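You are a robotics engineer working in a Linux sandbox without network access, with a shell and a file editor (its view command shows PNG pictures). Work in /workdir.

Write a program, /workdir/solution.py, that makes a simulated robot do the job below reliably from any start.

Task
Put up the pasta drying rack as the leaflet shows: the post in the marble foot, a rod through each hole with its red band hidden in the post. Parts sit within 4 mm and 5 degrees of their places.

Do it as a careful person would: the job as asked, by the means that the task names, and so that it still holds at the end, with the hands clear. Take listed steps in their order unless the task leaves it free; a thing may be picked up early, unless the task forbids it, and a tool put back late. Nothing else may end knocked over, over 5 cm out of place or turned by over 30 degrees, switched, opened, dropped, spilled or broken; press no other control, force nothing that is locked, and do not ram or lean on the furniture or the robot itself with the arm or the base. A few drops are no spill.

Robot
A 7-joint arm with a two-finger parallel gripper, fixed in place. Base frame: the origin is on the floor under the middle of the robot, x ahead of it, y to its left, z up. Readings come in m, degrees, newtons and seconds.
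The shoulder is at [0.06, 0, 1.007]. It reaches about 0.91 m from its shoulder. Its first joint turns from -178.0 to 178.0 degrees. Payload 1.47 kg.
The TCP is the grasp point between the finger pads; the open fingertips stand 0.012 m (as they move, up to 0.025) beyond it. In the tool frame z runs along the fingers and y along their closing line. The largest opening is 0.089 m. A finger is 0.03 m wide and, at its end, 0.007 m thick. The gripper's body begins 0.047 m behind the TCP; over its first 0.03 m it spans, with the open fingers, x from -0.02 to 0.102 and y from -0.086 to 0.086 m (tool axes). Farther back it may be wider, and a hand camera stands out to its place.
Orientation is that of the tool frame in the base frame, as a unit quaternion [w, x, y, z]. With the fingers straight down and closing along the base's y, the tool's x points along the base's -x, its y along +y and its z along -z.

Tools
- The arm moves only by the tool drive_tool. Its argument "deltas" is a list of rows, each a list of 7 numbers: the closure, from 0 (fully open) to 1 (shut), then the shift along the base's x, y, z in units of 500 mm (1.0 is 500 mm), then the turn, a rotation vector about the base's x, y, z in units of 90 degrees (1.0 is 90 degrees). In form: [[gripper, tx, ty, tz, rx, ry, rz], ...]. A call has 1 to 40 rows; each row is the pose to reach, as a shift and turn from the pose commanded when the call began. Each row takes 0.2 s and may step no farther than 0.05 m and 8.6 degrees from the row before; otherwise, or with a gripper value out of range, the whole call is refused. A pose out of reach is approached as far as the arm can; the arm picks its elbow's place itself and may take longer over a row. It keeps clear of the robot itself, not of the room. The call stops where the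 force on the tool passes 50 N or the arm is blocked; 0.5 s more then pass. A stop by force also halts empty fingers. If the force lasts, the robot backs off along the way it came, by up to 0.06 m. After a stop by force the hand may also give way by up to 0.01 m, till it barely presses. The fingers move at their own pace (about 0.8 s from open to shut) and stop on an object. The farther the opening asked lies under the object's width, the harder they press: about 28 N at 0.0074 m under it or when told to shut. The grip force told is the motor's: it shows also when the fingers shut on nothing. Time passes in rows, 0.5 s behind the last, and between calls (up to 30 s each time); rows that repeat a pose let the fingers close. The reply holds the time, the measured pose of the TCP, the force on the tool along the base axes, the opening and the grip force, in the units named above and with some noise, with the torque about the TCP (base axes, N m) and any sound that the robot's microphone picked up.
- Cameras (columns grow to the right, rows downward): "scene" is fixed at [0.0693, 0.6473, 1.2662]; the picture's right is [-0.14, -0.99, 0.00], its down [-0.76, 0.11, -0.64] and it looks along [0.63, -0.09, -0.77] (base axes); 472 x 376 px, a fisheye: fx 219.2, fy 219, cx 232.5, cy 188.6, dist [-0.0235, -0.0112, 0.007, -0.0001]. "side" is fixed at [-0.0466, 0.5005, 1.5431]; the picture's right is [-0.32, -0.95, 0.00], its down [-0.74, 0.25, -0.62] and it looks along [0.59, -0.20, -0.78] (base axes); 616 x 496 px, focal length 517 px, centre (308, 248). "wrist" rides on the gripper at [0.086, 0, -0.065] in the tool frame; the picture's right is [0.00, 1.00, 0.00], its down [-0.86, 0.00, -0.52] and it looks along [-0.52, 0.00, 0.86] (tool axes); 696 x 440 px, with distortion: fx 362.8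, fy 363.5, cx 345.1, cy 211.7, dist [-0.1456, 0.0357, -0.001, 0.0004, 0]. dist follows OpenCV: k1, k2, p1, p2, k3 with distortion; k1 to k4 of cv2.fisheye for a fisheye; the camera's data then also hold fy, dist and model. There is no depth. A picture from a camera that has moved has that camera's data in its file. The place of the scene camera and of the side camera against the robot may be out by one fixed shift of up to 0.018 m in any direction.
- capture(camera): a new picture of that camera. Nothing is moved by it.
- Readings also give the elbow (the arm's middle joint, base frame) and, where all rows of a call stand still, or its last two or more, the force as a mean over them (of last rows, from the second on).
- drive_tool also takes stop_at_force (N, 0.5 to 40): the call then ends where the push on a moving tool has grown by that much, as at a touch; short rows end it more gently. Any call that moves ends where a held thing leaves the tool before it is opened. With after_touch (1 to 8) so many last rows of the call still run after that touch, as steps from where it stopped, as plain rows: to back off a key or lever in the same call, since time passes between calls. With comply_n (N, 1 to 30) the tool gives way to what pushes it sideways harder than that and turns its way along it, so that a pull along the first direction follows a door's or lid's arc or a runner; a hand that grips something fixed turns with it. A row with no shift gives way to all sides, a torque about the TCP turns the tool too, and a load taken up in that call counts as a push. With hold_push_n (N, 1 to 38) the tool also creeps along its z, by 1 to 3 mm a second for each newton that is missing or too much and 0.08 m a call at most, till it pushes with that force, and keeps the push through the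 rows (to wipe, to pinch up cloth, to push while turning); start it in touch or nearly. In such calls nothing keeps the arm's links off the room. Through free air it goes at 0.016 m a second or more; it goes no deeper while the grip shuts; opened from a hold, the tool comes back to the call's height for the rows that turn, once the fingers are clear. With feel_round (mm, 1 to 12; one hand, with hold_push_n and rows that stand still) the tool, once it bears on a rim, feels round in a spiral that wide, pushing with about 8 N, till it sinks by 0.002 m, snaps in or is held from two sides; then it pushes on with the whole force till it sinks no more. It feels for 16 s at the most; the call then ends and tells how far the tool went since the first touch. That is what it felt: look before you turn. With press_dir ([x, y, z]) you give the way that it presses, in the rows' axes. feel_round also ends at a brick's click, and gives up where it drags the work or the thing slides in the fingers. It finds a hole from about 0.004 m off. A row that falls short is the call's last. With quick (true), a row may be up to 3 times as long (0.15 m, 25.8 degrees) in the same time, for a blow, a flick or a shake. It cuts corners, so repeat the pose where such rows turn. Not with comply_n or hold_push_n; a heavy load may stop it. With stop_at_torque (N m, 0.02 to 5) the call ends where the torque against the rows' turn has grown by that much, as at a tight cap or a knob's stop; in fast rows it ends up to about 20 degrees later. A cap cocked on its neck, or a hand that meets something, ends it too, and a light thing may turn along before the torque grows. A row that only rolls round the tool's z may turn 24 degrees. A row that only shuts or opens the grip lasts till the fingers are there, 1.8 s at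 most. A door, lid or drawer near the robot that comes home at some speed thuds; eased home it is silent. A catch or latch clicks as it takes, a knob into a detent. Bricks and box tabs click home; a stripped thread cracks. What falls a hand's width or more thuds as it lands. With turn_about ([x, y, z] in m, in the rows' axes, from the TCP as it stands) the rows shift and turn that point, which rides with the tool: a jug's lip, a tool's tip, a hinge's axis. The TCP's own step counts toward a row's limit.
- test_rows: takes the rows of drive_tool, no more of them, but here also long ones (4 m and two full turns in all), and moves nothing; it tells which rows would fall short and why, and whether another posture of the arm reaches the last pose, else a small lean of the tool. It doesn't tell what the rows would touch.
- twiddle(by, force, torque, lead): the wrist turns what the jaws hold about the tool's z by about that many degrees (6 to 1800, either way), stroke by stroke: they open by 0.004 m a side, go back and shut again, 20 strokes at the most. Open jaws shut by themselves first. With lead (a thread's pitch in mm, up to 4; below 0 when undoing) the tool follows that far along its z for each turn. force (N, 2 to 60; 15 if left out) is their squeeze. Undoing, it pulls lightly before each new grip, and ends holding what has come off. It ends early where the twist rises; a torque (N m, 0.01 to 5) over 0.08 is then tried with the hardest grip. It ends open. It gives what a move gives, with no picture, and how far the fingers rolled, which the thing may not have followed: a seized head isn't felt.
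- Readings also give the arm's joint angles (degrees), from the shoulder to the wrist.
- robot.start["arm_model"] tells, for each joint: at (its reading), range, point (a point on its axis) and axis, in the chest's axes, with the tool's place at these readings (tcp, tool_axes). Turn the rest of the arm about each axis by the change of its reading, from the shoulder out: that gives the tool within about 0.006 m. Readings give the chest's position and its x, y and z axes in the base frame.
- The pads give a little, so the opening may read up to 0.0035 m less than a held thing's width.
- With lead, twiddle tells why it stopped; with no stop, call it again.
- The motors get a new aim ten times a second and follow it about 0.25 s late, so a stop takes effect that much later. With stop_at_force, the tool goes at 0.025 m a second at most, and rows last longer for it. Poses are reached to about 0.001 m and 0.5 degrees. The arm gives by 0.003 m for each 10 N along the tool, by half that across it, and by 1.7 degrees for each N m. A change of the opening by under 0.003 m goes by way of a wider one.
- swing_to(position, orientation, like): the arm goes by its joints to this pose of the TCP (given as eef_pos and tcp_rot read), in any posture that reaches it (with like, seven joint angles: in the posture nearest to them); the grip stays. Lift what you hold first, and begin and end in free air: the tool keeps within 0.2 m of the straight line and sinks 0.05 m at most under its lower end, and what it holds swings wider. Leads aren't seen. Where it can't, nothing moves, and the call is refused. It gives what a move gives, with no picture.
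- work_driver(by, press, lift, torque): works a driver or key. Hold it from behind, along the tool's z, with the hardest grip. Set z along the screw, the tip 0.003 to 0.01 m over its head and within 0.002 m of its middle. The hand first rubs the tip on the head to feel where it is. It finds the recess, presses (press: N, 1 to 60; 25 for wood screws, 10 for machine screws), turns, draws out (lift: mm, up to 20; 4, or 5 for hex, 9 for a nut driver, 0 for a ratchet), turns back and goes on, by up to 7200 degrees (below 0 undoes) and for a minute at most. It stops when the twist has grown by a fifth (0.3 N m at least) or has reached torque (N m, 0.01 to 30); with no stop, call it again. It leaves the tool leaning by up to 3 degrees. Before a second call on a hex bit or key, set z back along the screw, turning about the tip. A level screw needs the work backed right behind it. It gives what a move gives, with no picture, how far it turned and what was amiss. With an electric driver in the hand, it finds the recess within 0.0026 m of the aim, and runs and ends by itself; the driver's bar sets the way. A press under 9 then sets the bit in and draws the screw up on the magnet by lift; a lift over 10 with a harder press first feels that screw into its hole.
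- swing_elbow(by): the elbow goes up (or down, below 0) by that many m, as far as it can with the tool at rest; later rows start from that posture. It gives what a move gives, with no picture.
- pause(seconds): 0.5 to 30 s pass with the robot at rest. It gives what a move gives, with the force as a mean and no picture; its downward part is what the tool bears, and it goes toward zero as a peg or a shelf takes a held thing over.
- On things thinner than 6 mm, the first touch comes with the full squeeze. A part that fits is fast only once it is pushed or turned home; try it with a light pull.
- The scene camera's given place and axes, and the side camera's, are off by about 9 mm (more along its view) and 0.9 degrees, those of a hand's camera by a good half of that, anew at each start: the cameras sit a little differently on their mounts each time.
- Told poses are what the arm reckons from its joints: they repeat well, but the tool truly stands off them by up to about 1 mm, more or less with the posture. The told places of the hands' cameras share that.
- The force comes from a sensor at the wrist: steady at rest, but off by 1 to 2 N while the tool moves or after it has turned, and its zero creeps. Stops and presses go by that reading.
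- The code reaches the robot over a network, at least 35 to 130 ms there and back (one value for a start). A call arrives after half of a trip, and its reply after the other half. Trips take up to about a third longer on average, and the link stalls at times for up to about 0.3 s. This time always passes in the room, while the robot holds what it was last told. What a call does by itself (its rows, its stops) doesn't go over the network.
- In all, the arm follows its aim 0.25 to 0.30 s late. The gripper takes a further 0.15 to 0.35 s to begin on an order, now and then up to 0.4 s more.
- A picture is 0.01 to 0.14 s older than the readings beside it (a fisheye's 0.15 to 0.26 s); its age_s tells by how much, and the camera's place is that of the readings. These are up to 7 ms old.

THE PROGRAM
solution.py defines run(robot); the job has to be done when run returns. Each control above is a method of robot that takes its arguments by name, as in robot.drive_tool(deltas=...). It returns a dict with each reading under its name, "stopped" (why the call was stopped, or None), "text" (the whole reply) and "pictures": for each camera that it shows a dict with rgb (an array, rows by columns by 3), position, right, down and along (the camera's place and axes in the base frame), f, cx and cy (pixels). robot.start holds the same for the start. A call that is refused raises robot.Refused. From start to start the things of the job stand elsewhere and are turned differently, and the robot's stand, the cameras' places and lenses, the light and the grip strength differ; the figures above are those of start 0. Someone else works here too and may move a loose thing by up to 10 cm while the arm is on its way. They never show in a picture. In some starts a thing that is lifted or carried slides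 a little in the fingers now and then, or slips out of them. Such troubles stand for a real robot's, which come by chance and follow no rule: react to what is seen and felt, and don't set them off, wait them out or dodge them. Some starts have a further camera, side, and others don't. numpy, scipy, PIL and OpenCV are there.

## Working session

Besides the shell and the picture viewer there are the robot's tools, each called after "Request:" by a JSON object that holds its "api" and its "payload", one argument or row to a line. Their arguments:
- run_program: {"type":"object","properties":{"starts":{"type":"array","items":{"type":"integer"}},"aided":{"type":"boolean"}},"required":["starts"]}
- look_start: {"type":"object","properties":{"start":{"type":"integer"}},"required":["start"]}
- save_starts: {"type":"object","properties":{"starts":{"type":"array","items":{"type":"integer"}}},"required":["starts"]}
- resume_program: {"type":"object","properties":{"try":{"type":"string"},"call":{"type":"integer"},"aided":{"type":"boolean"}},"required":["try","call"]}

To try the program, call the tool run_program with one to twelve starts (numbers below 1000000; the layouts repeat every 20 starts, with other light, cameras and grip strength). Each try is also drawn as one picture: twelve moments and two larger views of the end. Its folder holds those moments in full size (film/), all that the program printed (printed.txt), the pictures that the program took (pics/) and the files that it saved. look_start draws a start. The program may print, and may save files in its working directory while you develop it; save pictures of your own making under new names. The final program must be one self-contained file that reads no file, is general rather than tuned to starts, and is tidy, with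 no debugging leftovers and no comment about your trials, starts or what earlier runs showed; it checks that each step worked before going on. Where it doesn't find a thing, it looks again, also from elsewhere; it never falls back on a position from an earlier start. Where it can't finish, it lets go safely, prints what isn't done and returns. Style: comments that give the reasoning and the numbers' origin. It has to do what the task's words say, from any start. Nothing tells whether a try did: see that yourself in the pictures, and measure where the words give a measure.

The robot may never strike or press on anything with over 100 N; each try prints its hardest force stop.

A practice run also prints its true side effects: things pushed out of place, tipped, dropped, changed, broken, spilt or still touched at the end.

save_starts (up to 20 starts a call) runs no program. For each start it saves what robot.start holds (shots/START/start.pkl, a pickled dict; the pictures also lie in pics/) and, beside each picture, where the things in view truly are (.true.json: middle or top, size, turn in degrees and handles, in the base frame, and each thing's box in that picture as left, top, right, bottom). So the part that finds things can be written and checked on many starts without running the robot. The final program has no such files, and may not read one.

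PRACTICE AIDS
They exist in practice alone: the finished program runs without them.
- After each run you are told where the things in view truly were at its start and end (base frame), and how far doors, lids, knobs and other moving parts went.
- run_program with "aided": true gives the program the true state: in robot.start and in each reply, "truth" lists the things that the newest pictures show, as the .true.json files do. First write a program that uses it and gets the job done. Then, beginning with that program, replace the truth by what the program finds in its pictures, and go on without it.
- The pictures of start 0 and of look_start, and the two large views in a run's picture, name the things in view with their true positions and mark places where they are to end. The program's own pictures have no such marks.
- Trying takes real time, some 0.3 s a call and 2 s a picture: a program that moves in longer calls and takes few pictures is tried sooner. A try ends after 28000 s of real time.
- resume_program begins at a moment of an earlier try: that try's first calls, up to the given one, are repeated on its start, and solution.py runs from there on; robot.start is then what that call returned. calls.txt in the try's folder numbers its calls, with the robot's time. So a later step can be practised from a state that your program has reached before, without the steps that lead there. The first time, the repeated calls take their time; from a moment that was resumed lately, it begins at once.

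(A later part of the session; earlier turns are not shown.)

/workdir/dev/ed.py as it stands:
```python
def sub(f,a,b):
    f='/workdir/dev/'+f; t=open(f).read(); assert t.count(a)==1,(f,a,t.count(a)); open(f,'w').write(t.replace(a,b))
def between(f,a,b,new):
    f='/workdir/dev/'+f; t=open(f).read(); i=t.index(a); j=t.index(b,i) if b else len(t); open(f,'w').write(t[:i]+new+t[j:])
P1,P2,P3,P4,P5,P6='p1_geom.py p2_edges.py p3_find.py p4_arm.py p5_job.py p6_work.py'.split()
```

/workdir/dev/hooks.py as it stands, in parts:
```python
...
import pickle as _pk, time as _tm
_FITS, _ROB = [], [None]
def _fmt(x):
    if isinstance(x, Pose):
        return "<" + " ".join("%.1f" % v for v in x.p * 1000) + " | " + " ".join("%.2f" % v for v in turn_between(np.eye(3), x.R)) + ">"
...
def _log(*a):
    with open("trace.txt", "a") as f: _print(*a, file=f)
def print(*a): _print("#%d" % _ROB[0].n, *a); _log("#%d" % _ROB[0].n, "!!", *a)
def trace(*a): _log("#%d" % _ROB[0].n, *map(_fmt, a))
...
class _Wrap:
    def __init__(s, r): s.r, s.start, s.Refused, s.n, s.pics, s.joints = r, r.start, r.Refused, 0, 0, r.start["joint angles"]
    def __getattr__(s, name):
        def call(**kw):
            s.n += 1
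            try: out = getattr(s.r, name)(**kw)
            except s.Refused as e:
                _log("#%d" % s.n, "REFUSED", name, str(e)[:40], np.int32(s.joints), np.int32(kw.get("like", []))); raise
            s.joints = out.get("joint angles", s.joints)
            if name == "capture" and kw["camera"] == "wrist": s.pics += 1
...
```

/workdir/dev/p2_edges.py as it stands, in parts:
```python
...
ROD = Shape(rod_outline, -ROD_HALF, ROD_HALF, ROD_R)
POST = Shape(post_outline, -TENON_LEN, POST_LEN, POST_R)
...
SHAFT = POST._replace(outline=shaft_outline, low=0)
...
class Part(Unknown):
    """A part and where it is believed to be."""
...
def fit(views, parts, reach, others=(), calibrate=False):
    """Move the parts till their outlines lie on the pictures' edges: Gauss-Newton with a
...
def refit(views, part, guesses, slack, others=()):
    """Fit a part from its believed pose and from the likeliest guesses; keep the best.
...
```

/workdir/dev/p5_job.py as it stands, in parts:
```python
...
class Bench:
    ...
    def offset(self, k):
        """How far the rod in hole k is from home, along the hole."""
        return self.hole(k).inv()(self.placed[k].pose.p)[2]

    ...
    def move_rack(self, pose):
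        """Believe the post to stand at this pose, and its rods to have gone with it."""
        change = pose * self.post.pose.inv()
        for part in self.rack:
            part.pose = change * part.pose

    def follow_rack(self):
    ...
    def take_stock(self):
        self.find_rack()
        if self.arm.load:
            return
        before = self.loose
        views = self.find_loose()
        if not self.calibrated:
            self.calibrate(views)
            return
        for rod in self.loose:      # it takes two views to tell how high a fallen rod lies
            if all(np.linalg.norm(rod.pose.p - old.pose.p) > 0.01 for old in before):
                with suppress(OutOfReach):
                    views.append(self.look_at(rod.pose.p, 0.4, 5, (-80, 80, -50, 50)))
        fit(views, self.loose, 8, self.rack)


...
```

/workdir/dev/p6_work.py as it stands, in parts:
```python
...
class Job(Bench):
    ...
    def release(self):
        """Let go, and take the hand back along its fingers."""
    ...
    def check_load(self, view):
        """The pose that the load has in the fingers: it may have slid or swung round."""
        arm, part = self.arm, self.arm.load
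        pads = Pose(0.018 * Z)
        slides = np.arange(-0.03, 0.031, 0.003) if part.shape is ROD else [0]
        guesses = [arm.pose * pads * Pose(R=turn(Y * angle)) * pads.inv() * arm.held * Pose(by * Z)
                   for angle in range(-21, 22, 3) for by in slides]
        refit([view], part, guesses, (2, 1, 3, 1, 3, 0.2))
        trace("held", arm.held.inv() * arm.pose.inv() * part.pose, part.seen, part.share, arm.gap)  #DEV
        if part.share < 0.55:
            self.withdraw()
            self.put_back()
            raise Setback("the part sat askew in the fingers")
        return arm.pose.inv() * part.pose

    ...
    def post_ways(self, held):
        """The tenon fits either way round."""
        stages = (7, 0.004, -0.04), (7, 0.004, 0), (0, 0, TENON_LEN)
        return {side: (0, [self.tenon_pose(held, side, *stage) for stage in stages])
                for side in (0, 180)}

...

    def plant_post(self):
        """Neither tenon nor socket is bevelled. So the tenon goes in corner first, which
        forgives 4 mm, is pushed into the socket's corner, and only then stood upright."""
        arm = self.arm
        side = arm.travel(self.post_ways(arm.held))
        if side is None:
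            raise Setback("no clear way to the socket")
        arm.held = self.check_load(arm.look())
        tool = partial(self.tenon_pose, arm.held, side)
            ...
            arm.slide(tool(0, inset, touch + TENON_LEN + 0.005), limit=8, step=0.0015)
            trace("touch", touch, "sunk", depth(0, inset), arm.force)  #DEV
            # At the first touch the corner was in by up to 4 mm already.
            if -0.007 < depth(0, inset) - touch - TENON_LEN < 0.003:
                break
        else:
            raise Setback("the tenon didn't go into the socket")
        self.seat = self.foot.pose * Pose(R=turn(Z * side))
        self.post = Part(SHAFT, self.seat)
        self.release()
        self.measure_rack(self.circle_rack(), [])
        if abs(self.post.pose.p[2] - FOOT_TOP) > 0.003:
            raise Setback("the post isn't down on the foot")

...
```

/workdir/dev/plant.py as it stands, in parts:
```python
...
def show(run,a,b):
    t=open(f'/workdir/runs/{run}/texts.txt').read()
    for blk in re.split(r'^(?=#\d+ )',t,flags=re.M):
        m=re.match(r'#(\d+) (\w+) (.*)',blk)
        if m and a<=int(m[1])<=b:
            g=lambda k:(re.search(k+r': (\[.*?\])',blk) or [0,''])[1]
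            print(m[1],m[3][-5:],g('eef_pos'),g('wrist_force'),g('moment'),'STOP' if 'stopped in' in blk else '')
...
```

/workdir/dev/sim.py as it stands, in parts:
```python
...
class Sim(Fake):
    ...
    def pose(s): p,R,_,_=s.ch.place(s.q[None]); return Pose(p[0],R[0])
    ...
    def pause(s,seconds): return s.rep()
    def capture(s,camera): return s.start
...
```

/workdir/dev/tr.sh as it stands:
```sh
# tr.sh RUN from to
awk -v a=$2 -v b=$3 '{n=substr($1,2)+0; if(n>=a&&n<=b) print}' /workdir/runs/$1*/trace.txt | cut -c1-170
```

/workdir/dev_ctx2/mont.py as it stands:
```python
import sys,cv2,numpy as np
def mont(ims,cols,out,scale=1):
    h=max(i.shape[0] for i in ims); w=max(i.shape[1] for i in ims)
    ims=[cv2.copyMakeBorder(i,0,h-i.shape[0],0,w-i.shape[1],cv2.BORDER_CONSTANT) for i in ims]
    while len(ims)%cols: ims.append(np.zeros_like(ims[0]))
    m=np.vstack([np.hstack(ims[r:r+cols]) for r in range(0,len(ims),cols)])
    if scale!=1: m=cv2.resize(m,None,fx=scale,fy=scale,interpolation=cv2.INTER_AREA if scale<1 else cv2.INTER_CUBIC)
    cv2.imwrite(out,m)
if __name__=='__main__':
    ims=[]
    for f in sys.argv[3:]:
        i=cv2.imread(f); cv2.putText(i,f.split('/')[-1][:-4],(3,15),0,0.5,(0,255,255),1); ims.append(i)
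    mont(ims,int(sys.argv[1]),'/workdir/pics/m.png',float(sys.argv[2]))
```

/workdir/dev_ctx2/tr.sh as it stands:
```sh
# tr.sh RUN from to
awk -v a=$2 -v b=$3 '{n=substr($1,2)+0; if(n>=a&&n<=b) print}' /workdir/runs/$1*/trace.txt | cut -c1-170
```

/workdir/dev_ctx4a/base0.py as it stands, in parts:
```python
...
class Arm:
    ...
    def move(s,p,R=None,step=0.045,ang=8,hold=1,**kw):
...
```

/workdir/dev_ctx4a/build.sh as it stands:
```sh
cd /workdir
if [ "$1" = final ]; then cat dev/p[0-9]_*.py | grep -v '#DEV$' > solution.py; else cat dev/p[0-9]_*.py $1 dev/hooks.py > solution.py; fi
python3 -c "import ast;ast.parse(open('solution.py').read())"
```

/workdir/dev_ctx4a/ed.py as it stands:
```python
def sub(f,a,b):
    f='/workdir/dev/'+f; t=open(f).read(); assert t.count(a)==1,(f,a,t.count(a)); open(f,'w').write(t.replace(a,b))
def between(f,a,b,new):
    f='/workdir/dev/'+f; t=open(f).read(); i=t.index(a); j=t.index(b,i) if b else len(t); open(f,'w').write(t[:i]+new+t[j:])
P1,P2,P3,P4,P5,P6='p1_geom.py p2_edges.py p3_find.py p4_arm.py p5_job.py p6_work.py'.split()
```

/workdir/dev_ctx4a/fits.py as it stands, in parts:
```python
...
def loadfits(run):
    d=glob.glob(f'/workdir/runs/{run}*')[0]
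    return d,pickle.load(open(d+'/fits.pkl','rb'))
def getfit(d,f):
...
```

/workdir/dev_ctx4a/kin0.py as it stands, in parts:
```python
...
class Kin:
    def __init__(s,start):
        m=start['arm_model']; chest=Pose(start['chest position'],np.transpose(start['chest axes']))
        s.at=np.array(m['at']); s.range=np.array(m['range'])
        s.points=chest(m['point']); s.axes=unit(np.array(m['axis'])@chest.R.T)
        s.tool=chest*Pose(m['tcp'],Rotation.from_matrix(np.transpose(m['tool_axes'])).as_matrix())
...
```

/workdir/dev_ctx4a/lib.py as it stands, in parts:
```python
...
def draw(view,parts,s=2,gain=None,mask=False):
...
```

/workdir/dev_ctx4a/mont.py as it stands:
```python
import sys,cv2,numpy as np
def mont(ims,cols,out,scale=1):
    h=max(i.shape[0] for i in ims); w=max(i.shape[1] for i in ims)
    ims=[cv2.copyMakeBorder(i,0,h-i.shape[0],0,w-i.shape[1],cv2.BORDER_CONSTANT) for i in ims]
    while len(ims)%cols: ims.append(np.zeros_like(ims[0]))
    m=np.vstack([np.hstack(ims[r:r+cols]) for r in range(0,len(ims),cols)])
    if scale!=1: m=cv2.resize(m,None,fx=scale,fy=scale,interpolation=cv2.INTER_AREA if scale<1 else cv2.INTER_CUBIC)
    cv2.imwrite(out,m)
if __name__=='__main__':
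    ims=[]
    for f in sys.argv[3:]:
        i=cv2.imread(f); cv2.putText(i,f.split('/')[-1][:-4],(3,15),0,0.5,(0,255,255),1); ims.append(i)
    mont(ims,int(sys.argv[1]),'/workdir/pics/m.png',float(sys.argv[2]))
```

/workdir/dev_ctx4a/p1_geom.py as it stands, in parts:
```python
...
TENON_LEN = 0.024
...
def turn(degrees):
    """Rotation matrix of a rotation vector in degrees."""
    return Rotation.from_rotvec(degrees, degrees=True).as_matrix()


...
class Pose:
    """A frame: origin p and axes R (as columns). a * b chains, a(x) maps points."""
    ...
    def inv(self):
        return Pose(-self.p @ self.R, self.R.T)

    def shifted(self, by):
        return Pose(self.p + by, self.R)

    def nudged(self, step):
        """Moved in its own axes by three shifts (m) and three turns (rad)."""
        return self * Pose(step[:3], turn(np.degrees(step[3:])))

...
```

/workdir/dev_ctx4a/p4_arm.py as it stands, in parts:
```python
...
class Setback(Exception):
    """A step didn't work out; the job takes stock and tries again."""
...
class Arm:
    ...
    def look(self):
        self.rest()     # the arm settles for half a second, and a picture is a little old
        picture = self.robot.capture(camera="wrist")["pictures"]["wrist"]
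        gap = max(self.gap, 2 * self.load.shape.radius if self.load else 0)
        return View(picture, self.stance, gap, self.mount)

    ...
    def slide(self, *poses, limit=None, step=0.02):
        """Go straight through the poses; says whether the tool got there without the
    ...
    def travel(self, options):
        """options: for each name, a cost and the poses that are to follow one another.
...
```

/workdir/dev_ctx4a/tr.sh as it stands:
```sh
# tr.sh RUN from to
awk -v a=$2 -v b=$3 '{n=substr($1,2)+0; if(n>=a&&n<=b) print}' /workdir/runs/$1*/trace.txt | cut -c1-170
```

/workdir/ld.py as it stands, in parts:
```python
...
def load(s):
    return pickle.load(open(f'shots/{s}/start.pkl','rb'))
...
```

```bash
cd /workdir; cat > dev/t17.py <<'E'
from fits import *
import os
ims=[]
for run in sorted(os.listdir('runs')):
    if run[:3] not in sys.argv[1:]: continue
    d,F=loadfits(run)
    for i,f in enumerate(F):
        if len(f['parts'])==7 and f['parts'][0][0]=='post_outline':
            V,P=getfit(d,f); b=P[0].prior
            pads=V[0].stance.tool*Pose(0.018*Z)
            out=[]
            for rs,rolls in ((0.2,[0]),(3,[-6,0,6])):
                p=Part(POST,b)
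                g=[pads*Pose(R=turn(Y*a))*pads.inv()*b*Pose(R=turn(Z*r)) for a in range(-21,22,3) for r in rolls]
                refit(V,p,g,(2,1,3,1,3,rs)); out.append('%s %d %.2f'%(show(p.pose,b),p.seen,p.share))
            print(run,f['call'],*out)
            if run[-2:] in('30','24') and len(ims)<4: ims.append(draw(V[0],[p],3)[700:,700:1500])
mont(ims,2,'/workdir/pics/m.png')
E
python3 dev/t17.py 011 012
```

```text
011_start20 40 [ 0.26  0.47  0.93  0.32 -0.07 -0.02] 70 0.87 [ 0.25  0.47  0.99  0.31 -0.06 -0.45] 70 0.86
011_start20 71 [ 7.33 -4.59  0.   -2.17 -3.41 -0.  ] 61 0.95 [ 7.33 -4.59 -0.   -2.17 -3.41 -0.  ] 61 0.93
011_start20 117 [-0.71 -0.91  0.   -0.04  0.23 -0.  ] 59 0.92 [-0.71 -0.91  0.   -0.04  0.23 -0.  ] 59 0.92
011_start21 38 [-3.98 -1.24  4.62  0.18 -0.27 -0.01] 48 0.88 [-3.97 -1.27  5.53  0.13 -0.24  2.  ] 46 0.89
011_start22 38 [ 0.59  0.08  0.14  0.11 -0.43  0.01] 63 0.94 [ 0.57  0.07  0.13  0.11 -0.41  0.12] 63 0.94
011_start27 44 [-2.08 -0.86  0.95 -0.06 -0.18 -0.  ] 46 1.00 [-2.08 -0.86  0.93 -0.06 -0.18 -0.09] 46 1.00
011_start29 37 [-1.08 -0.29  0.   -0.16  0.06 -0.  ] 63 0.89 [-1.08 -0.29  0.   -0.16  0.06 -0.  ] 63 0.89
011_start32 40 [ 6.85  2.01  1.09  1.38 -4.45 -0.02] 47 0.87 [ 6.7   1.95  1.39  1.47 -4.28 -3.96] 49 0.88
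012_start23 37 [-0.34  0.14  0.   -0.   -0.19 -0.  ] 39 0.97 [-0.34  0.14 -0.   -0.   -0.19 -0.  ] 39 0.97
012_start24 39 [-0.28 -0.42  0.37  0.01  0.   -0.  ] 31 1.00 [-0.3  -0.42  0.37  0.    0.01 -0.12] 31 0.97
012_start25 38 [ 0.95  0.1   0.87  0.31 -1.09  0.  ] 49 0.94 [-0.15 -0.2   0.69  0.1  -0.38 -0.05] 48 0.85
012_start26 38 [-6.3  -1.41 -0.02 -0.99  3.75  0.  ] 51 0.92 [-6.24 -1.4   0.18 -0.99  3.71 -0.02] 51 0.94
012_start28 38 [ 0.88 -0.14  0.29  0.13 -0.73  0.01] 59 0.92 [ 0.83 -0.15  0.24  0.12 -0.66  0.24] 59 0.92
012_start30 61 [-0.81  0.41  0.45 -0.37 -0.27 -0.04] 87 0.71 [-0.9   0.55  0.21 -0.25 -0.2  -3.12] 86 0.95
012_start30 112 [-0.77  0.46  0.54 -0.3  -0.   -0.11] 87 0.76 [-0.84  0.54  0.47 -0.23  0.08 -1.89] 86 0.93
012_start30 155 [-0.72  1.22  0.18 -0.02  0.09 -0.03] 68 0.82 [-0.78  1.28  0.22  0.03  0.15 -3.27] 69 0.99
012_start30 198 [-1.33  0.82  0.8   0.05  0.21 -0.02] 63 0.79 [-1.39  0.89  0.48  0.1   0.26 -3.23] 65 0.95
012_start30 252 [-0.66  0.25 -0.1   0.25  0.65 -0.02] 57 0.77 [-0.64  0.25 -0.3   0.23  0.66 -2.67] 56 0.96
012_start31 37 [-1.1  -0.87  0.   -0.08  0.16  0.  ] 66 0.94 [-1.1  -0.87  0.   -0.08  0.16  0.  ] 66 0.94
012_start33 39 [-0.68 -0.47  0.87  0.05 -0.2   0.03] 54 0.93 [-0.72 -0.47  0.82  0.06 -0.17  0.41] 54 0.94
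012_start34 38 [-0.26 -0.04  0.   -0.08  0.1  -0.  ] 55 0.98 [-0.26 -0.04 -0.   -0.08  0.1  -0.  ] 55 0.98
012_start35 37 [-0.52  0.09  0.34  0.1  -0.18 -0.05] 54 0.94 [-0.33  0.06  0.68  0.07 -0.38 -1.21] 54 0.96
012_start36 38 [-0.2  -0.42  0.71  0.02 -0.1   0.01] 49 0.98 [-0.21 -0.42  0.65  0.02 -0.08  0.19] 49 0.96
012_start38 44 [-0.73 -0.29  0.   -0.03  0.17 -0.  ] 55 0.93 [-0.73 -0.29  0.   -0.03  0.17 -0.  ] 55 0.93
```

View /workdir/pics/m.png

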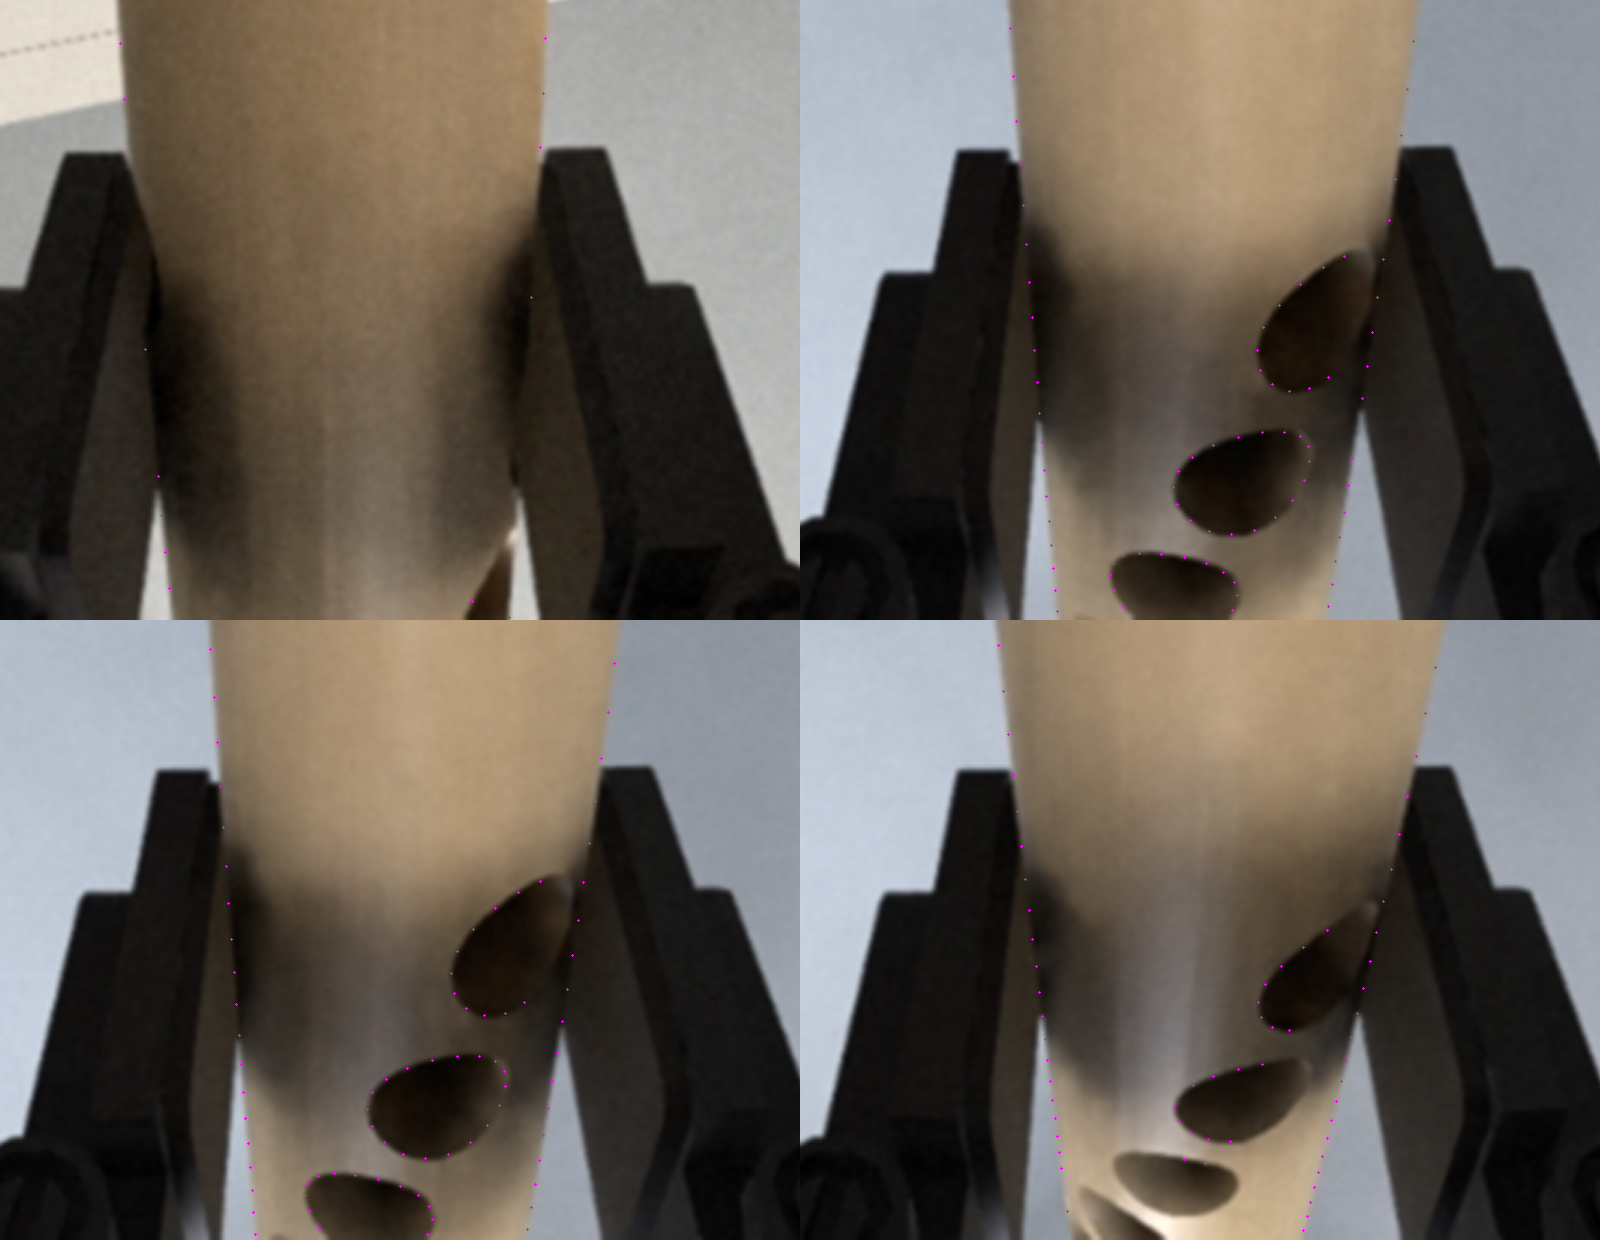

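```bash
cd /workdir/dev; cat > /tmp/e.py <<'E'
from ed import *
sub(P5,'''        change = pose * self.post.pose.inv()
        for part in self.rack:
            part.pose = change * part.pose
''','''        for rod in self.placed.values():
            rod.pose = pose.nudged(self.post.pose.offset(rod.pose))
        self.post.pose = pose
''')
sub(P5,'''        fit(views, self.loose, 8, self.rack)
''','''            fit(views, [rod], 8, self.rack)
''')
sub(P6,"refit([view], part, guesses, (2, 1, 3, 1, 3, 0.2))","refit([view], part, guesses, (2, 1, 3, 1, 3, 0.4))")
between(P6,'    def plant_post(self):','        self.post = Part(SHAFT, self.seat)','''    def sink_tenon(self, side):
        """Neither tenon nor socket is bevelled. So the tenon goes in corner first, which
        forgives 4 mm, is pushed into the socket's corner, and only then stood upright.
        Says whether it went home."""
        arm, tool = self.arm, partial(self.tenon_pose, self.arm.held, side)

        def depth(lean, inset):
            return (tool(lean, inset, 0).p - arm.pose.p)[2]

        self.way_out = [tool(3, 0.002, -0.01), tool(7, 0.004, -0.04)]
        arm.slide(tool(7, 0.004, -0.025), limit=4, step=0.004)
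        if arm.slide(tool(7, 0.004, 0.015), limit=3, step=0.0015):
            raise Setback("the foot isn't under the post")
        touch = depth(7, 0.004)
        if touch < -0.012:
            raise Setback("the post met something before the foot")
        arm.slide(tool(7, -0.002, touch), limit=10, step=0.001)
        arm.slide(tool(7, -0.002, touch + 0.003), limit=6, step=0.001)
        arm.slide(tool(3, -0.0015, touch + 0.003), tool(0, -0.001, touch + 0.003), limit=10)
        arm.slide(tool(0, 0, depth(0, 0)), limit=10)
        arm.slide(tool(0, 0, touch + TENON_LEN + 0.005), limit=8, step=0.0015)
        trace("touch", touch, "sunk", depth(0, 0), arm.force)  #DEV
        # At the first touch the corner was in by up to 4 mm already.
        return -0.007 < depth(0, 0) - touch - TENON_LEN < 0.003

    def plant_post(self):
        """The grip may roll the post by some degrees, unseen, and the socket forgives
        about two. So each further try turns it a little."""
        arm = self.arm
        side = arm.travel(self.post_ways(arm.held))
        if side is None:
            raise Setback("no clear way to the socket")
        for twist in (0, -2.5, 2.5, -5, 5):
            arm.held = self.check_load(arm.look())
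            if self.sink_tenon(side + twist):
                break
            arm.move(*self.way_out, limit=10, step=0.003)
        else:
            raise Setback("the tenon didn't go into the socket")
        self.seat = self.foot.pose * Pose(R=turn(Z * side))
''')
# resume support in hooks
sub('hooks.py','''    def __init__(s, r): s.r, s.start, s.Refused, s.n, s.pics, s.joints = r, r.start, r.Refused, 0, 0, r.start["joint angles"]
''','''    def __init__(s, r):
        s.r, s.start, s.Refused, s.n, s.pics = r, dict(r.start), r.Refused, 0, 0
        if "wrist" not in (s.start.get("pictures") or {}) or "joint angles" not in s.start or "arm_model" not in s.start:
            _log("resumed", list(s.start))
            s.start.update(r.pause(seconds=0.5)); s.start["pictures"] = r.capture(camera="wrist")["pictures"]
            for k, v in _MODEL.items(): s.start.setdefault(k, v)
        s.joints = s.start["joint angles"]
''')
import pickle
st=pickle.load(open('/workdir/shots/0/start.pkl','rb'))
sub('hooks.py','_FITS, _ROB = [], [None]\n','_FITS, _ROB = [], [None]\n_MODEL = %r\n'%{k:st[k] for k in ('arm_model','chest position','chest axes')})
E
PYTHONPATH=. python3 /tmp/e.py; cd ..; sed -i 's/(3,\[-6,0,6\])/(0.4,[0])/' dev/t17.py; python3 dev/t17.py 011 012 | awk '{print $1,$(NF-2),$NF}' | tr '\n' ';'; echo; sh dev/tr.sh 012_start38 125 150 | cut -c1-150;  sh dev/tr.sh 012_start38 218 290 | cut -c1-150 | grep -v sits
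```

```text
011_start20 -0.08] 0.87;011_start20 ] 0.93;011_start20 ] 0.92;011_start21 0.05] 0.86;011_start22 0.02] 0.94;011_start27 ] 1.00;011_start29 ] 0.89;011_start32 -0.08] 0.87;012_start23 ] 0.97;012_start24 ] 0.97;012_start25 ] 0.94;012_start26 ] 0.94;012_start28 0.04] 0.92;012_start30 -0.19] 0.69;012_start30 -0.65] 0.89;012_start30 -0.11] 0.82;012_start30 -0.09] 0.78;012_start30 -0.11] 0.77;012_start31 ] 0.94;012_start33 0.11] 0.93;012_start34 ] 0.98;012_start35 -0.16] 0.96;012_start36 0.03] 0.98;012_start38 ] 0.93;
#125 post <-0.1 -0.2 -0.1 | 0.06 0.05 0.12> [569.7 371.9 772] 139 0.9353
#125    sits 1 [-0.4051 -0.4084 0.213] 0.0572 61 0.9016
#125 costs [0.4269 1.428 1.621 2.412 1.918 2.905]
#125 travel [-0.05 20 0 1] 0.55 [31 14 20 131 9 16 149] 2
#129 rod <0.6 0.2 -0.1 | -0.10 0.12 -0.00> 0.7588 67 1
#132 travel [180 0.4] 0.49 [56 -28 -7 142 -23 54 -120] 2
#139 held <-8.6 1.4 28.6 | -1.49 -7.43 -0.07> 62 0.4355 0.0115
#139 travel back 0.47 [34 9 17 130 11 21 148] 1
#144 stopped: stopped in row 23: limit [-0.3, 0.2, 0.5]
#146 !! Setback: the part sat askew in the fingers.
#147 travel [44.96 0] 0.11 [-11 7 35 89 13 74 119] 2
#221 rod <0.5 -1.0 0.2 | 0.52 0.08 -0.00> 0.7546 67 1
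#224 travel [180 0.4] 0.97 [90 -51 -48 139 -49 66 -139] 2
#226 stopped: the held thing left the tool [0.3, -0.1, -0.4]
#226 !! Setback: the part has left the fingers.
#229 travel [44.97 0] 0.09 [-4 6 26 89 14 74 118] 1
#232 travel [-44.95 0] 0.41 [67 7 -16 88 -15 75 -117] 1
#235 post <-0.3 -0.3 0.0 | -0.01 0.06 -0.05> [569.6 372.2 772.4] 226 0.8761
#235 travel [-25 15] 0.54 [68 -2 -19 84 -5 92 -142] 1
#238 travel [-25 15] 0.53 [44 -5 -20 87 -6 92 -140] 1
#241 travel [-25 15] 0.54 [69 -5 6 87 -3 92 -143] 1
#244 survey <569.8 372.1 771.8 | -0.00 0.00 45.25> <689.9 468.3 740.0 | 0.00 0.00 35.03> 5 [0.5695 0.3723 0.8894]
#244 travel [-80 0] 0.1 [39 -4 33 109 -2 74 -85] 1
#247 costs [0.5813 1.577 1.593 2.603 2.141 3.073]
#247 travel [-0.05 20 0 1] 0.98 [55 43 0 81 11 36 150] 2
#251 rod <0.0 0.4 -2.5 | -0.19 -0.23 -0.00> 0.7593 67 1
#254 stopped: stopped in row 8: the held thing left the tool [0.2, 0.2, 0.0]
#254 !! Setback: the part has left the fingers.
#257 travel [44.99 0] 0.25 [19 5 0 88 17 75 116] 2
#261 travel [-44.87 0] 1.03 [67 7 -16 88 -15 75 -117] 1
#264 post <0.2 0.5 -0.2 | 0.01 0.03 -0.04> [569.8 371.7 772.2] 228 0.8728
#264 travel [-25 15] 1.13 [68 -2 -18 84 -5 92 -142] 1
#267 travel [-25 15] 1.11 [46 -5 -22 87 -6 92 -140] 1
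#270 travel [-25 30] 1.1 [79 -31 9 125 -12 72 -127] 1
#273 survey <569.8 372.1 771.8 | -0.00 0.00 45.25> <689.9 468.3 740.0 | 0.00 0.00 35.03> 5 [0.5696 0.3717 0.8892]
#273 travel [-50 15] 1.2 [82 34 -8 65 -14 71 -109] 1
#276 costs [0.6318 1.639 1.628 2.942 2.001 3.117]
#276 travel [-0.05 20 15 1] 1.96 [55 48 -4 73 32 50 139] 2
#280 rod <0.5 0.2 -0.4 | 0.09 0.17 0.00> 0.7584 56 1
#283 travel [180 0.4] 1.04 [87 -48 -47 139 -46 64 -140] 2
```

```bash
cd /workdir; python3 dev/fits.py 012_start38 2 1 129 139 251 280;  sh dev/tr.sh 012_start38 150 222 | cut -c1-120 | grep -E "survey|held|rod|pushed"; grep -h " held " runs/01[12]*/trace.txt | awk '$NF<0.02' | sed 's/[<>|]//g' | awk '{a=$7<0?-$7:$7; z=$5<0?-$5:$5; if (a>3||z>6||$10<0.75) print}' | cut -c1-80 | head -50
```

```text
#157 survey <569.8 372.1 771.8 | -0.00 0.00 45.25> <689.9 468.3 740.0 | 0.00 0.00 35.03> 6 [0.5696 0.3719 0.8894]
#173 rod <0.3 -0.1 -1.5 | -0.07 -0.15 -0.00> 0.7588 67 1
#183 held <0.2 0.1 0.1 | 0.19 0.12 -0.00> 63 1 0.0121
#186 held <-0.0 0.1 0.0 | -0.03 -0.03 -0.00> 63 0.873 0.0121
#189 pushed 2 <0.4 -0.0 0.2 | 0.11 -2.86 -0.01> [-0.5 -0 -0.3]
#200 pushed 2 <-0.3 0.4 0.7 | -0.14 0.28 0.06> [0.1 -0.1 0]
#211 pushed 2 <0.4 -0.6 0.6 | 0.16 0.57 -0.00> [0.2 0.2 0.1]
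#221 rod <0.5 -1.0 0.2 | 0.52 0.08 -0.00> 0.7546 67 1
#90 held -2.8 -0.2 -0.3  -0.06 -3.05 0.00 63 1 0.0116
#224 held -3.5 -0.3 -0.3  0.08 -3.60 -0.01 63 0.873 0.0116
#110 held -4.4 0.2 -0.2  -0.18 -4.20 -0.00 61 1 0.0115
#141 held -8.2 0.0 -14.7  0.04 -7.08 -0.01 58 0.7759 0.0116
#144 held -2.7 0.4 14.0  -0.10 1.35 -0.00 66 0.9545 0.0116
#166 held -5.0 -0.8 -0.8  0.13 -4.66 -0.00 61 1 0.0116
#285 held -5.1 -0.5 -26.0  0.71 -6.72 0.07 47 0.7234 0.0116
#288 held -12.5 0.5 2.9  0.21 -21.67 0.30 63 0.7778 0.012
#33 stopped: the held thing left the tool [0.0, 0.1, -0.2]
#123 held -3.3 0.1 -1.3  -0.19 -4.27 -0.00 61 0.9836 0.0115
#75 held -7.1 -0.3 -0.9  0.12 -7.11 -0.02 60 0.9833 0.0115
#139 held -8.6 1.4 28.6  -1.49 -7.43 -0.07 62 0.4355 0.0115
#226 stopped: the held thing left the tool [0.3, -0.1, -0.4]
#347 held -10.5 0.1 -1.4  -0.11 -4.65 -0.02 66 0.8939 0.0115
#449 held -2.1 0.1 6.0  -0.06 4.82 -0.00 65 0.6769 0.0115
```

View /workdir/pics/m.png

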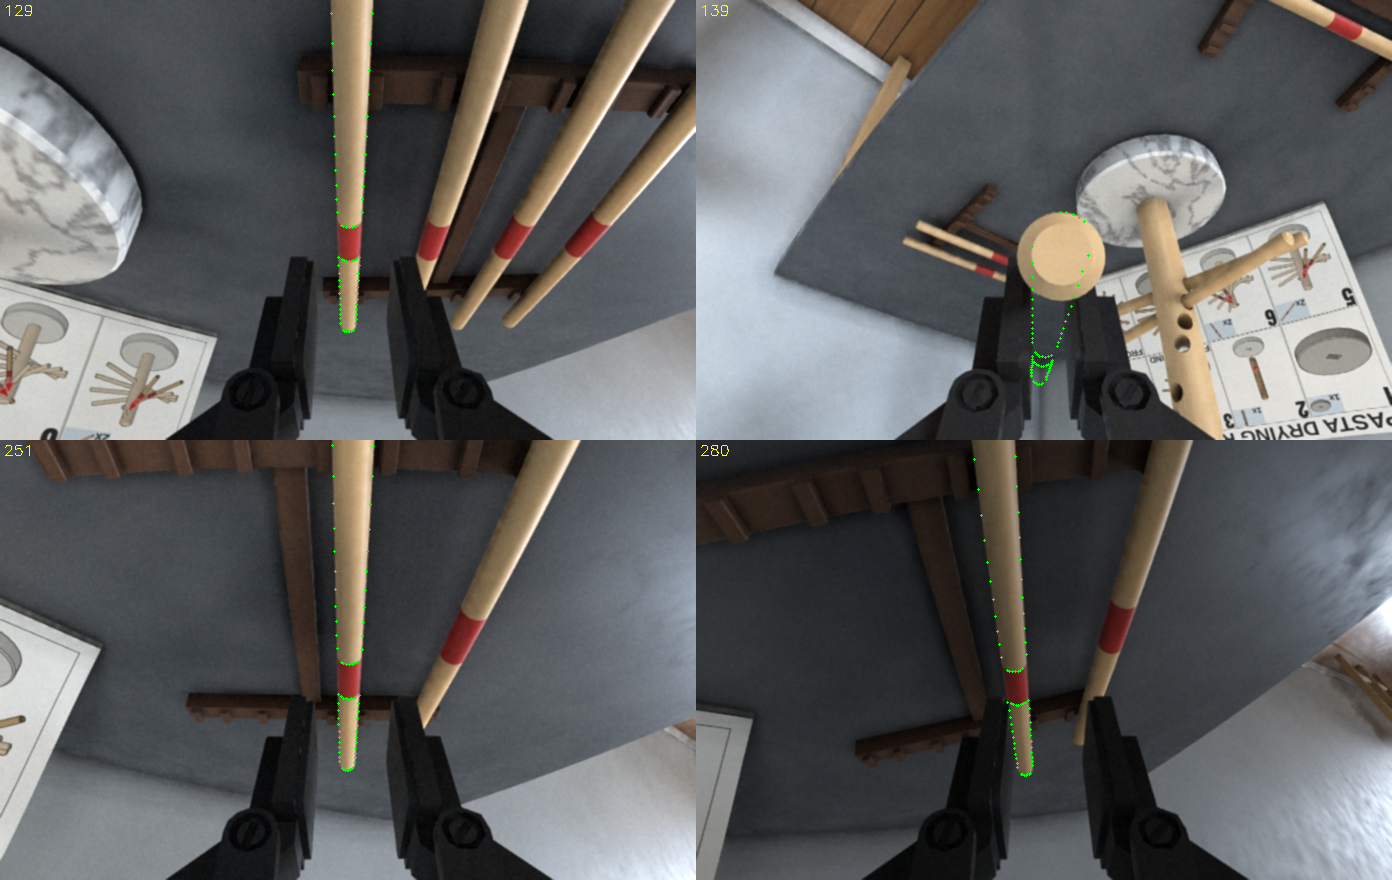

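```bash
cd /workdir; A=$(grep -l "#141 held <-8.2" runs/01[12]*/trace.txt | cut -d/ -f2); B=$(grep -l "#285 held <-5.1" runs/01[12]*/trace.txt| cut -d/ -f2); echo $A $B; python3 dev/fits.py $A 2 1 141 144; cp pics/m.png pics/a.png;  python3 dev/fits.py $B 2 1 285 288; cp pics/m.png pics/b.png; python3 dev/mont.py 1 1 pics/a.png pics/b.png; sh dev/tr.sh $B 276 300 | cut -c1-140; sh dev/tr.sh $A 134 156 | cut -c1-140
```

```text
012_start26 012_start26
#278 travel [180 -0.4] 0.81 [19 -8 1 107 20 82 85] 2
#285 held <-5.1 -0.5 -26.0 | 0.71 -6.72 0.07> 47 0.7234 0.0116
#285 post <-0.4 0.4 -0.3 | -0.04 -0.05 0.07> [463.9 477.2 771.9] 95 0.8947
#288 held <-12.5 0.5 2.9 | 0.21 -21.67 0.30> 63 0.7778 0.012
#291 pushed 7 <2.4 -0.3 -5.1 | 0.04 -2.74 0.21> [1.5 -0.9 -0.7]
#293 SOUND heard thud
#294 travel [-41.83 0] 0.35 [98 3 -34 93 -15 72 -120] 2
#298 post <-0.5 -0.8 -0.2 | -0.04 0.08 -0.00> [463.1 478.1 771.9] 42 0.9048
#298 !! Setback: the rod isn't in its hole.
#299 travel [-45.01 0] 0.02 [93 5 -30 90 -14 74 -117] 1
#141 held <-8.2 0.0 -14.7 | 0.04 -7.08 -0.01> 58 0.7759 0.0116
#141 post <-0.5 0.1 0.7 | -0.04 -0.07 -0.04> [463.8 477.5 772.9] 139 0.8921
#144 held <-2.7 0.4 14.0 | -0.10 1.35 -0.00> 66 0.9545 0.0116
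#147 pushed 2 <0.5 0.4 1.0 | -0.00 -3.02 0.15> [-0.7 0.1 -0.3]
#150 travel [25.53 0] 0.42 [50 -4 -11 102 11 65 140] 2
#154 post <-0.9 0.5 -0.1 | 0.04 -0.08 0.02> [464.3 477.5 772] 146 0.8425
#154    sits 2 [0.1328 -0.3227 -0.8961] 0.0847 61 0.8361
#154 costs [0.4963 1.496 1.693 2.488 1.99 2.986]
#154 travel [-0.05 20 0 1] 1.02 [63 23 7 116 -19 21 -151] 2
```

View /workdir/pics/m.png

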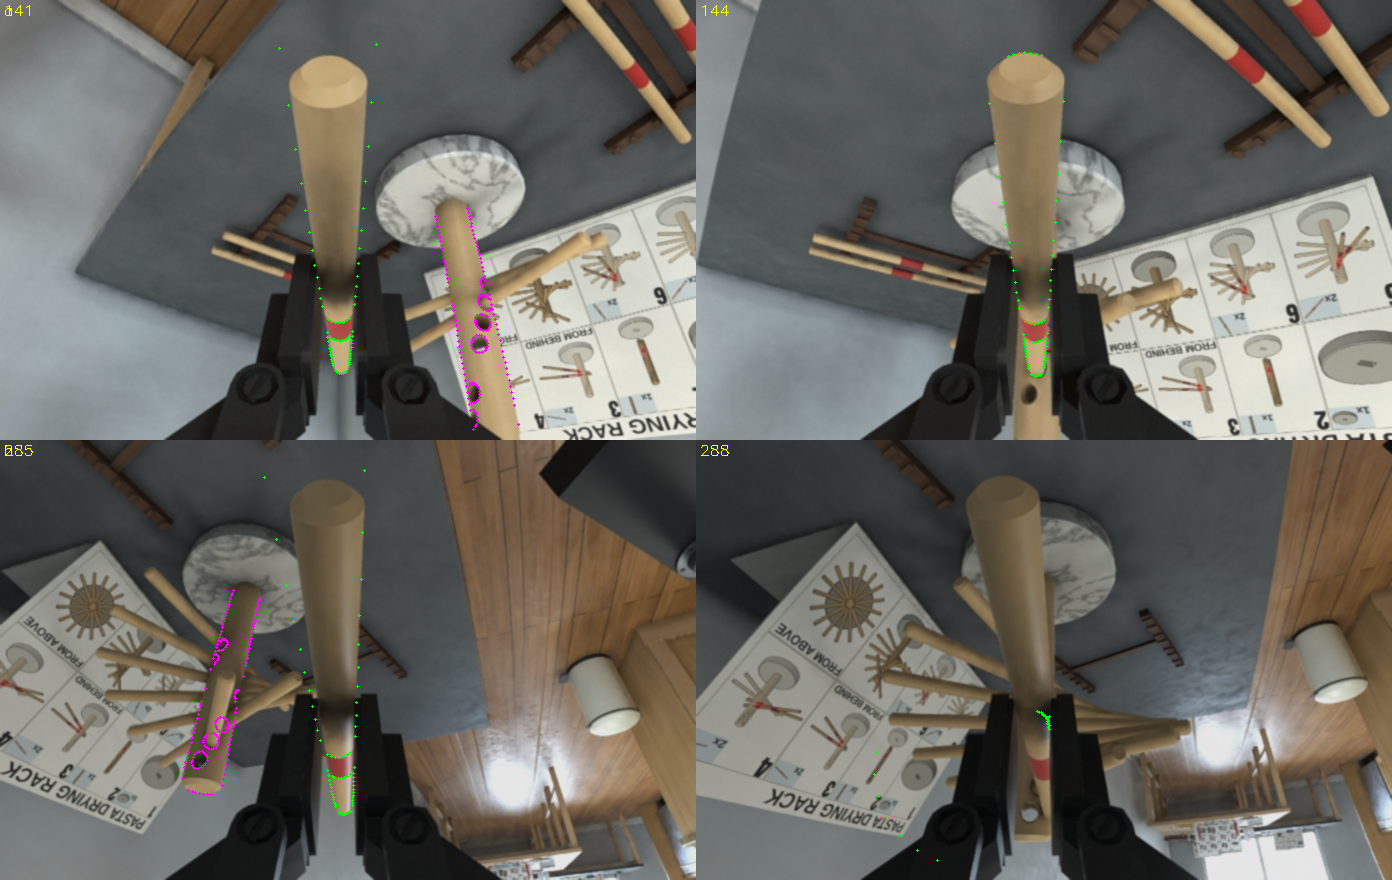

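```bash
cd /workdir
cat > dev/t18.py <<'E'
from fits import *
import os,time
res=[]
for run in sorted(os.listdir('runs')):
    if run[:3] not in sys.argv[1:]: continue
    d,F=loadfits(run)
    T={int(l.split()[0][1:]):l for l in open(d+'/trace.txt') if ' held <' in l}
    for i,f in enumerate(F):
        if len(f['parts'])==7 and f['call'] in T:
            V,P=getfit(d,f); b=P[0].prior; tool=V[0].stance.tool; held=tool.inv()*b
            old=Pose(*F[i+2]['parts'][0][1]); os_=F[i+2]['parts'][0][5]
            pads=Pose(0.018*Z); p=Part(P[0].shape,b); t=time.time()
            g=[tool*pads.shifted(drop*Z)*Pose(R=turn(Y*a))*pads.inv()*held*Pose(by*Z) for a in range(-21,22,3) for drop in (-0.003,0,0.003,0.006,0.009) for by in (-0.008,-0.004,0,0.004,0.008)]
            refit(V,p,g,(2,1,3,1,3,0.4))
            dd=np.linalg.norm(p.pose(0.13*Z)-old(0.13*Z))*1000
            second=f['call']-3 in T
            res.append((p.shape is ROD,second,p.share))
            if dd>1 or p.share<0.84: print(run,f['call'],'rod' if p.shape is ROD else 'post',second,show(p.pose,b),'%d %.2f'%(p.seen,p.share),'old %.2f'%os_,show(old,b))
r=np.array(res)
for k in (0,1): print(np.percentile(r[(r[:,0]==1)&(r[:,1]==k),2],[0,2,5,10,50]),time.time()-t)
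E
python3 dev/t18.py 011 > /tmp/a.txt & python3 dev/t18.py 012; wait; cat /tmp/a.txt
```

```text
012_start23 244 rod False [ 0.44 -0.08 -0.13 -0.1  -0.24  0.  ] 63 0.79 old 0.79 [ 0.44 -0.08 -0.13 -0.1  -0.24  0.  ]
012_start26 141 rod False [-13.24   0.25  -1.17   0.1   -6.34  -0.01] 66 1.00 old 0.78 [ -8.18   0.01 -14.74   0.04  -7.08  -0.01]
012_start26 285 rod False [-14.19  -0.42  -1.79   0.26  -5.15   0.02] 67 0.94 old 0.72 [ -5.11  -0.47 -25.98   0.71  -6.72   0.07]
012_start26 288 rod True [-10.88   0.49   0.08  -0.25 -21.26   0.21] 52 0.75 old 0.78 [-12.45   0.45   2.91   0.21 -21.67   0.3 ]
012_start30 61 post False [-0.8   0.41  0.39 -0.37 -0.27 -0.19] 87 0.69 old 0.71 [-0.81  0.41  0.45 -0.37 -0.27 -0.04]
012_start30 155 post False [-0.73  1.22  0.15 -0.02  0.09 -0.11] 68 0.82 old 0.82 [-0.72  1.22  0.18 -0.02  0.09 -0.03]
012_start30 198 post False [-1.35  0.86  0.78  0.06  0.21 -0.09] 63 0.78 old 0.79 [-1.33  0.82  0.8   0.05  0.21 -0.02]
012_start30 252 post False [-0.66  0.25 -0.11  0.25  0.66 -0.11] 57 0.77 old 0.77 [-0.66  0.25 -0.1   0.25  0.65 -0.02]
012_start31 68 rod False [-0.79 -0.24 -3.55 -0.25 -1.92  0.  ] 61 0.82 old 0.82 [-0.79 -0.24 -3.55 -0.25 -1.92  0.  ]
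012_start31 71 rod True [-0.61 -0.16  2.8   0.07  0.02 -0.  ] 62 0.82 old 0.82 [-0.61 -0.16  2.8   0.07  0.02 -0.  ]
012_start31 218 rod False [ 0.45 -0.41 -0.34  0.11 -0.08 -0.  ] 62 0.81 old 0.81 [ 0.45 -0.41 -0.34  0.11 -0.08 -0.  ]
012_start31 264 rod False [ 0.13 -0.35  0.15 -0.14  0.03 -0.  ] 62 0.77 old 0.77 [ 0.13 -0.35  0.15 -0.14  0.03 -0.  ]
012_start33 72 rod True [ 0.01  0.06 -0.04 -0.03 -0.03 -0.  ] 63 0.83 old 0.83 [ 0.01  0.06 -0.04 -0.03 -0.03 -0.  ]
012_start35 221 rod False [ 0.44 -0.46 -0.7  -0.03  0.1   0.  ] 59 0.81 old 0.81 [ 0.44 -0.46 -0.7  -0.03  0.1   0.  ]
012_start36 255 rod False [ 0.39  0.62 -0.52 -0.25 -0.11 -0.  ] 62 0.84 old 0.84 [ 0.39  0.62 -0.52 -0.25 -0.11 -0.  ]
012_start36 343 rod False [-0.21  0.    0.16 -0.28 -0.12 -0.  ] 63 0.79 old 0.79 [-0.21  0.    0.16 -0.28 -0.12 -0.  ]
012_start36 346 rod True [ 0.01  0.07  0.02 -0.06  0.02 -0.  ] 63 0.79 old 0.79 [ 0.01  0.07  0.02 -0.06  0.02 -0.  ]
012_start38 78 rod True [-0.02 -0.02  0.13  0.    0.05  0.  ] 60 0.77 old 0.77 [-0.02 -0.02  0.13  0.    0.05  0.  ]
012_start38 104 rod True [-0.01 -0.06  0.06  0.02  0.04 -0.  ] 62 0.77 old 0.77 [-0.01 -0.06  0.06  0.02  0.04 -0.  ]
012_start38 139 rod False [-10.72   1.56   7.51  -0.89 -15.08  -0.11] 53 0.34 old 0.44 [-8.61  1.44 28.6  -1.49 -7.43 -0.07]
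012_start38 449 rod False [-0.22  0.28 -1.45 -0.01  4.64 -0.  ] 65 0.80 old 0.68 [-2.05  0.11  6.05 -0.06  4.82 -0.  ]
[0.3396 0.7901 0.8035 0.8529 0.952 ] 0.4084751605987549
[0.75   0.7724 0.8237 0.8689 0.9608] 0.4086124897003174
011_start21 38 post False [-4.61 -1.5  -4.06 -0.02  0.15  0.03] 49 0.96 old 0.88 [-3.98 -1.24  4.62  0.18 -0.27 -0.01]
011_start21 293 rod True [ 0.01  0.05 -0.05 -0.02 -0.04 -0.  ] 63 0.79 old 0.79 [ 0.01  0.05 -0.05 -0.02 -0.04 -0.  ]
011_start27 309 rod True [-0.04  0.03  0.01 -0.03 -0.01  0.  ] 62 0.82 old 0.82 [-0.04  0.03  0.01 -0.03 -0.01  0.  ]
011_start29 37 post False [-1.08 -0.3  -4.   -0.16  0.06 -0.  ] 63 0.94 old 0.89 [-1.08 -0.29  0.   -0.16  0.06 -0.  ]
011_start32 40 post False [ 7.8   2.23 -5.05  1.43 -4.83  0.06] 47 0.98 old 0.87 [ 6.85  2.01  1.09  1.38 -4.45 -0.02]
[0.871  0.8729 0.8777 0.8871 0.9616] 0.40935277938842773
[0.7937 0.8208 0.8703 0.8816 0.9677] 0.40962958335876465
```

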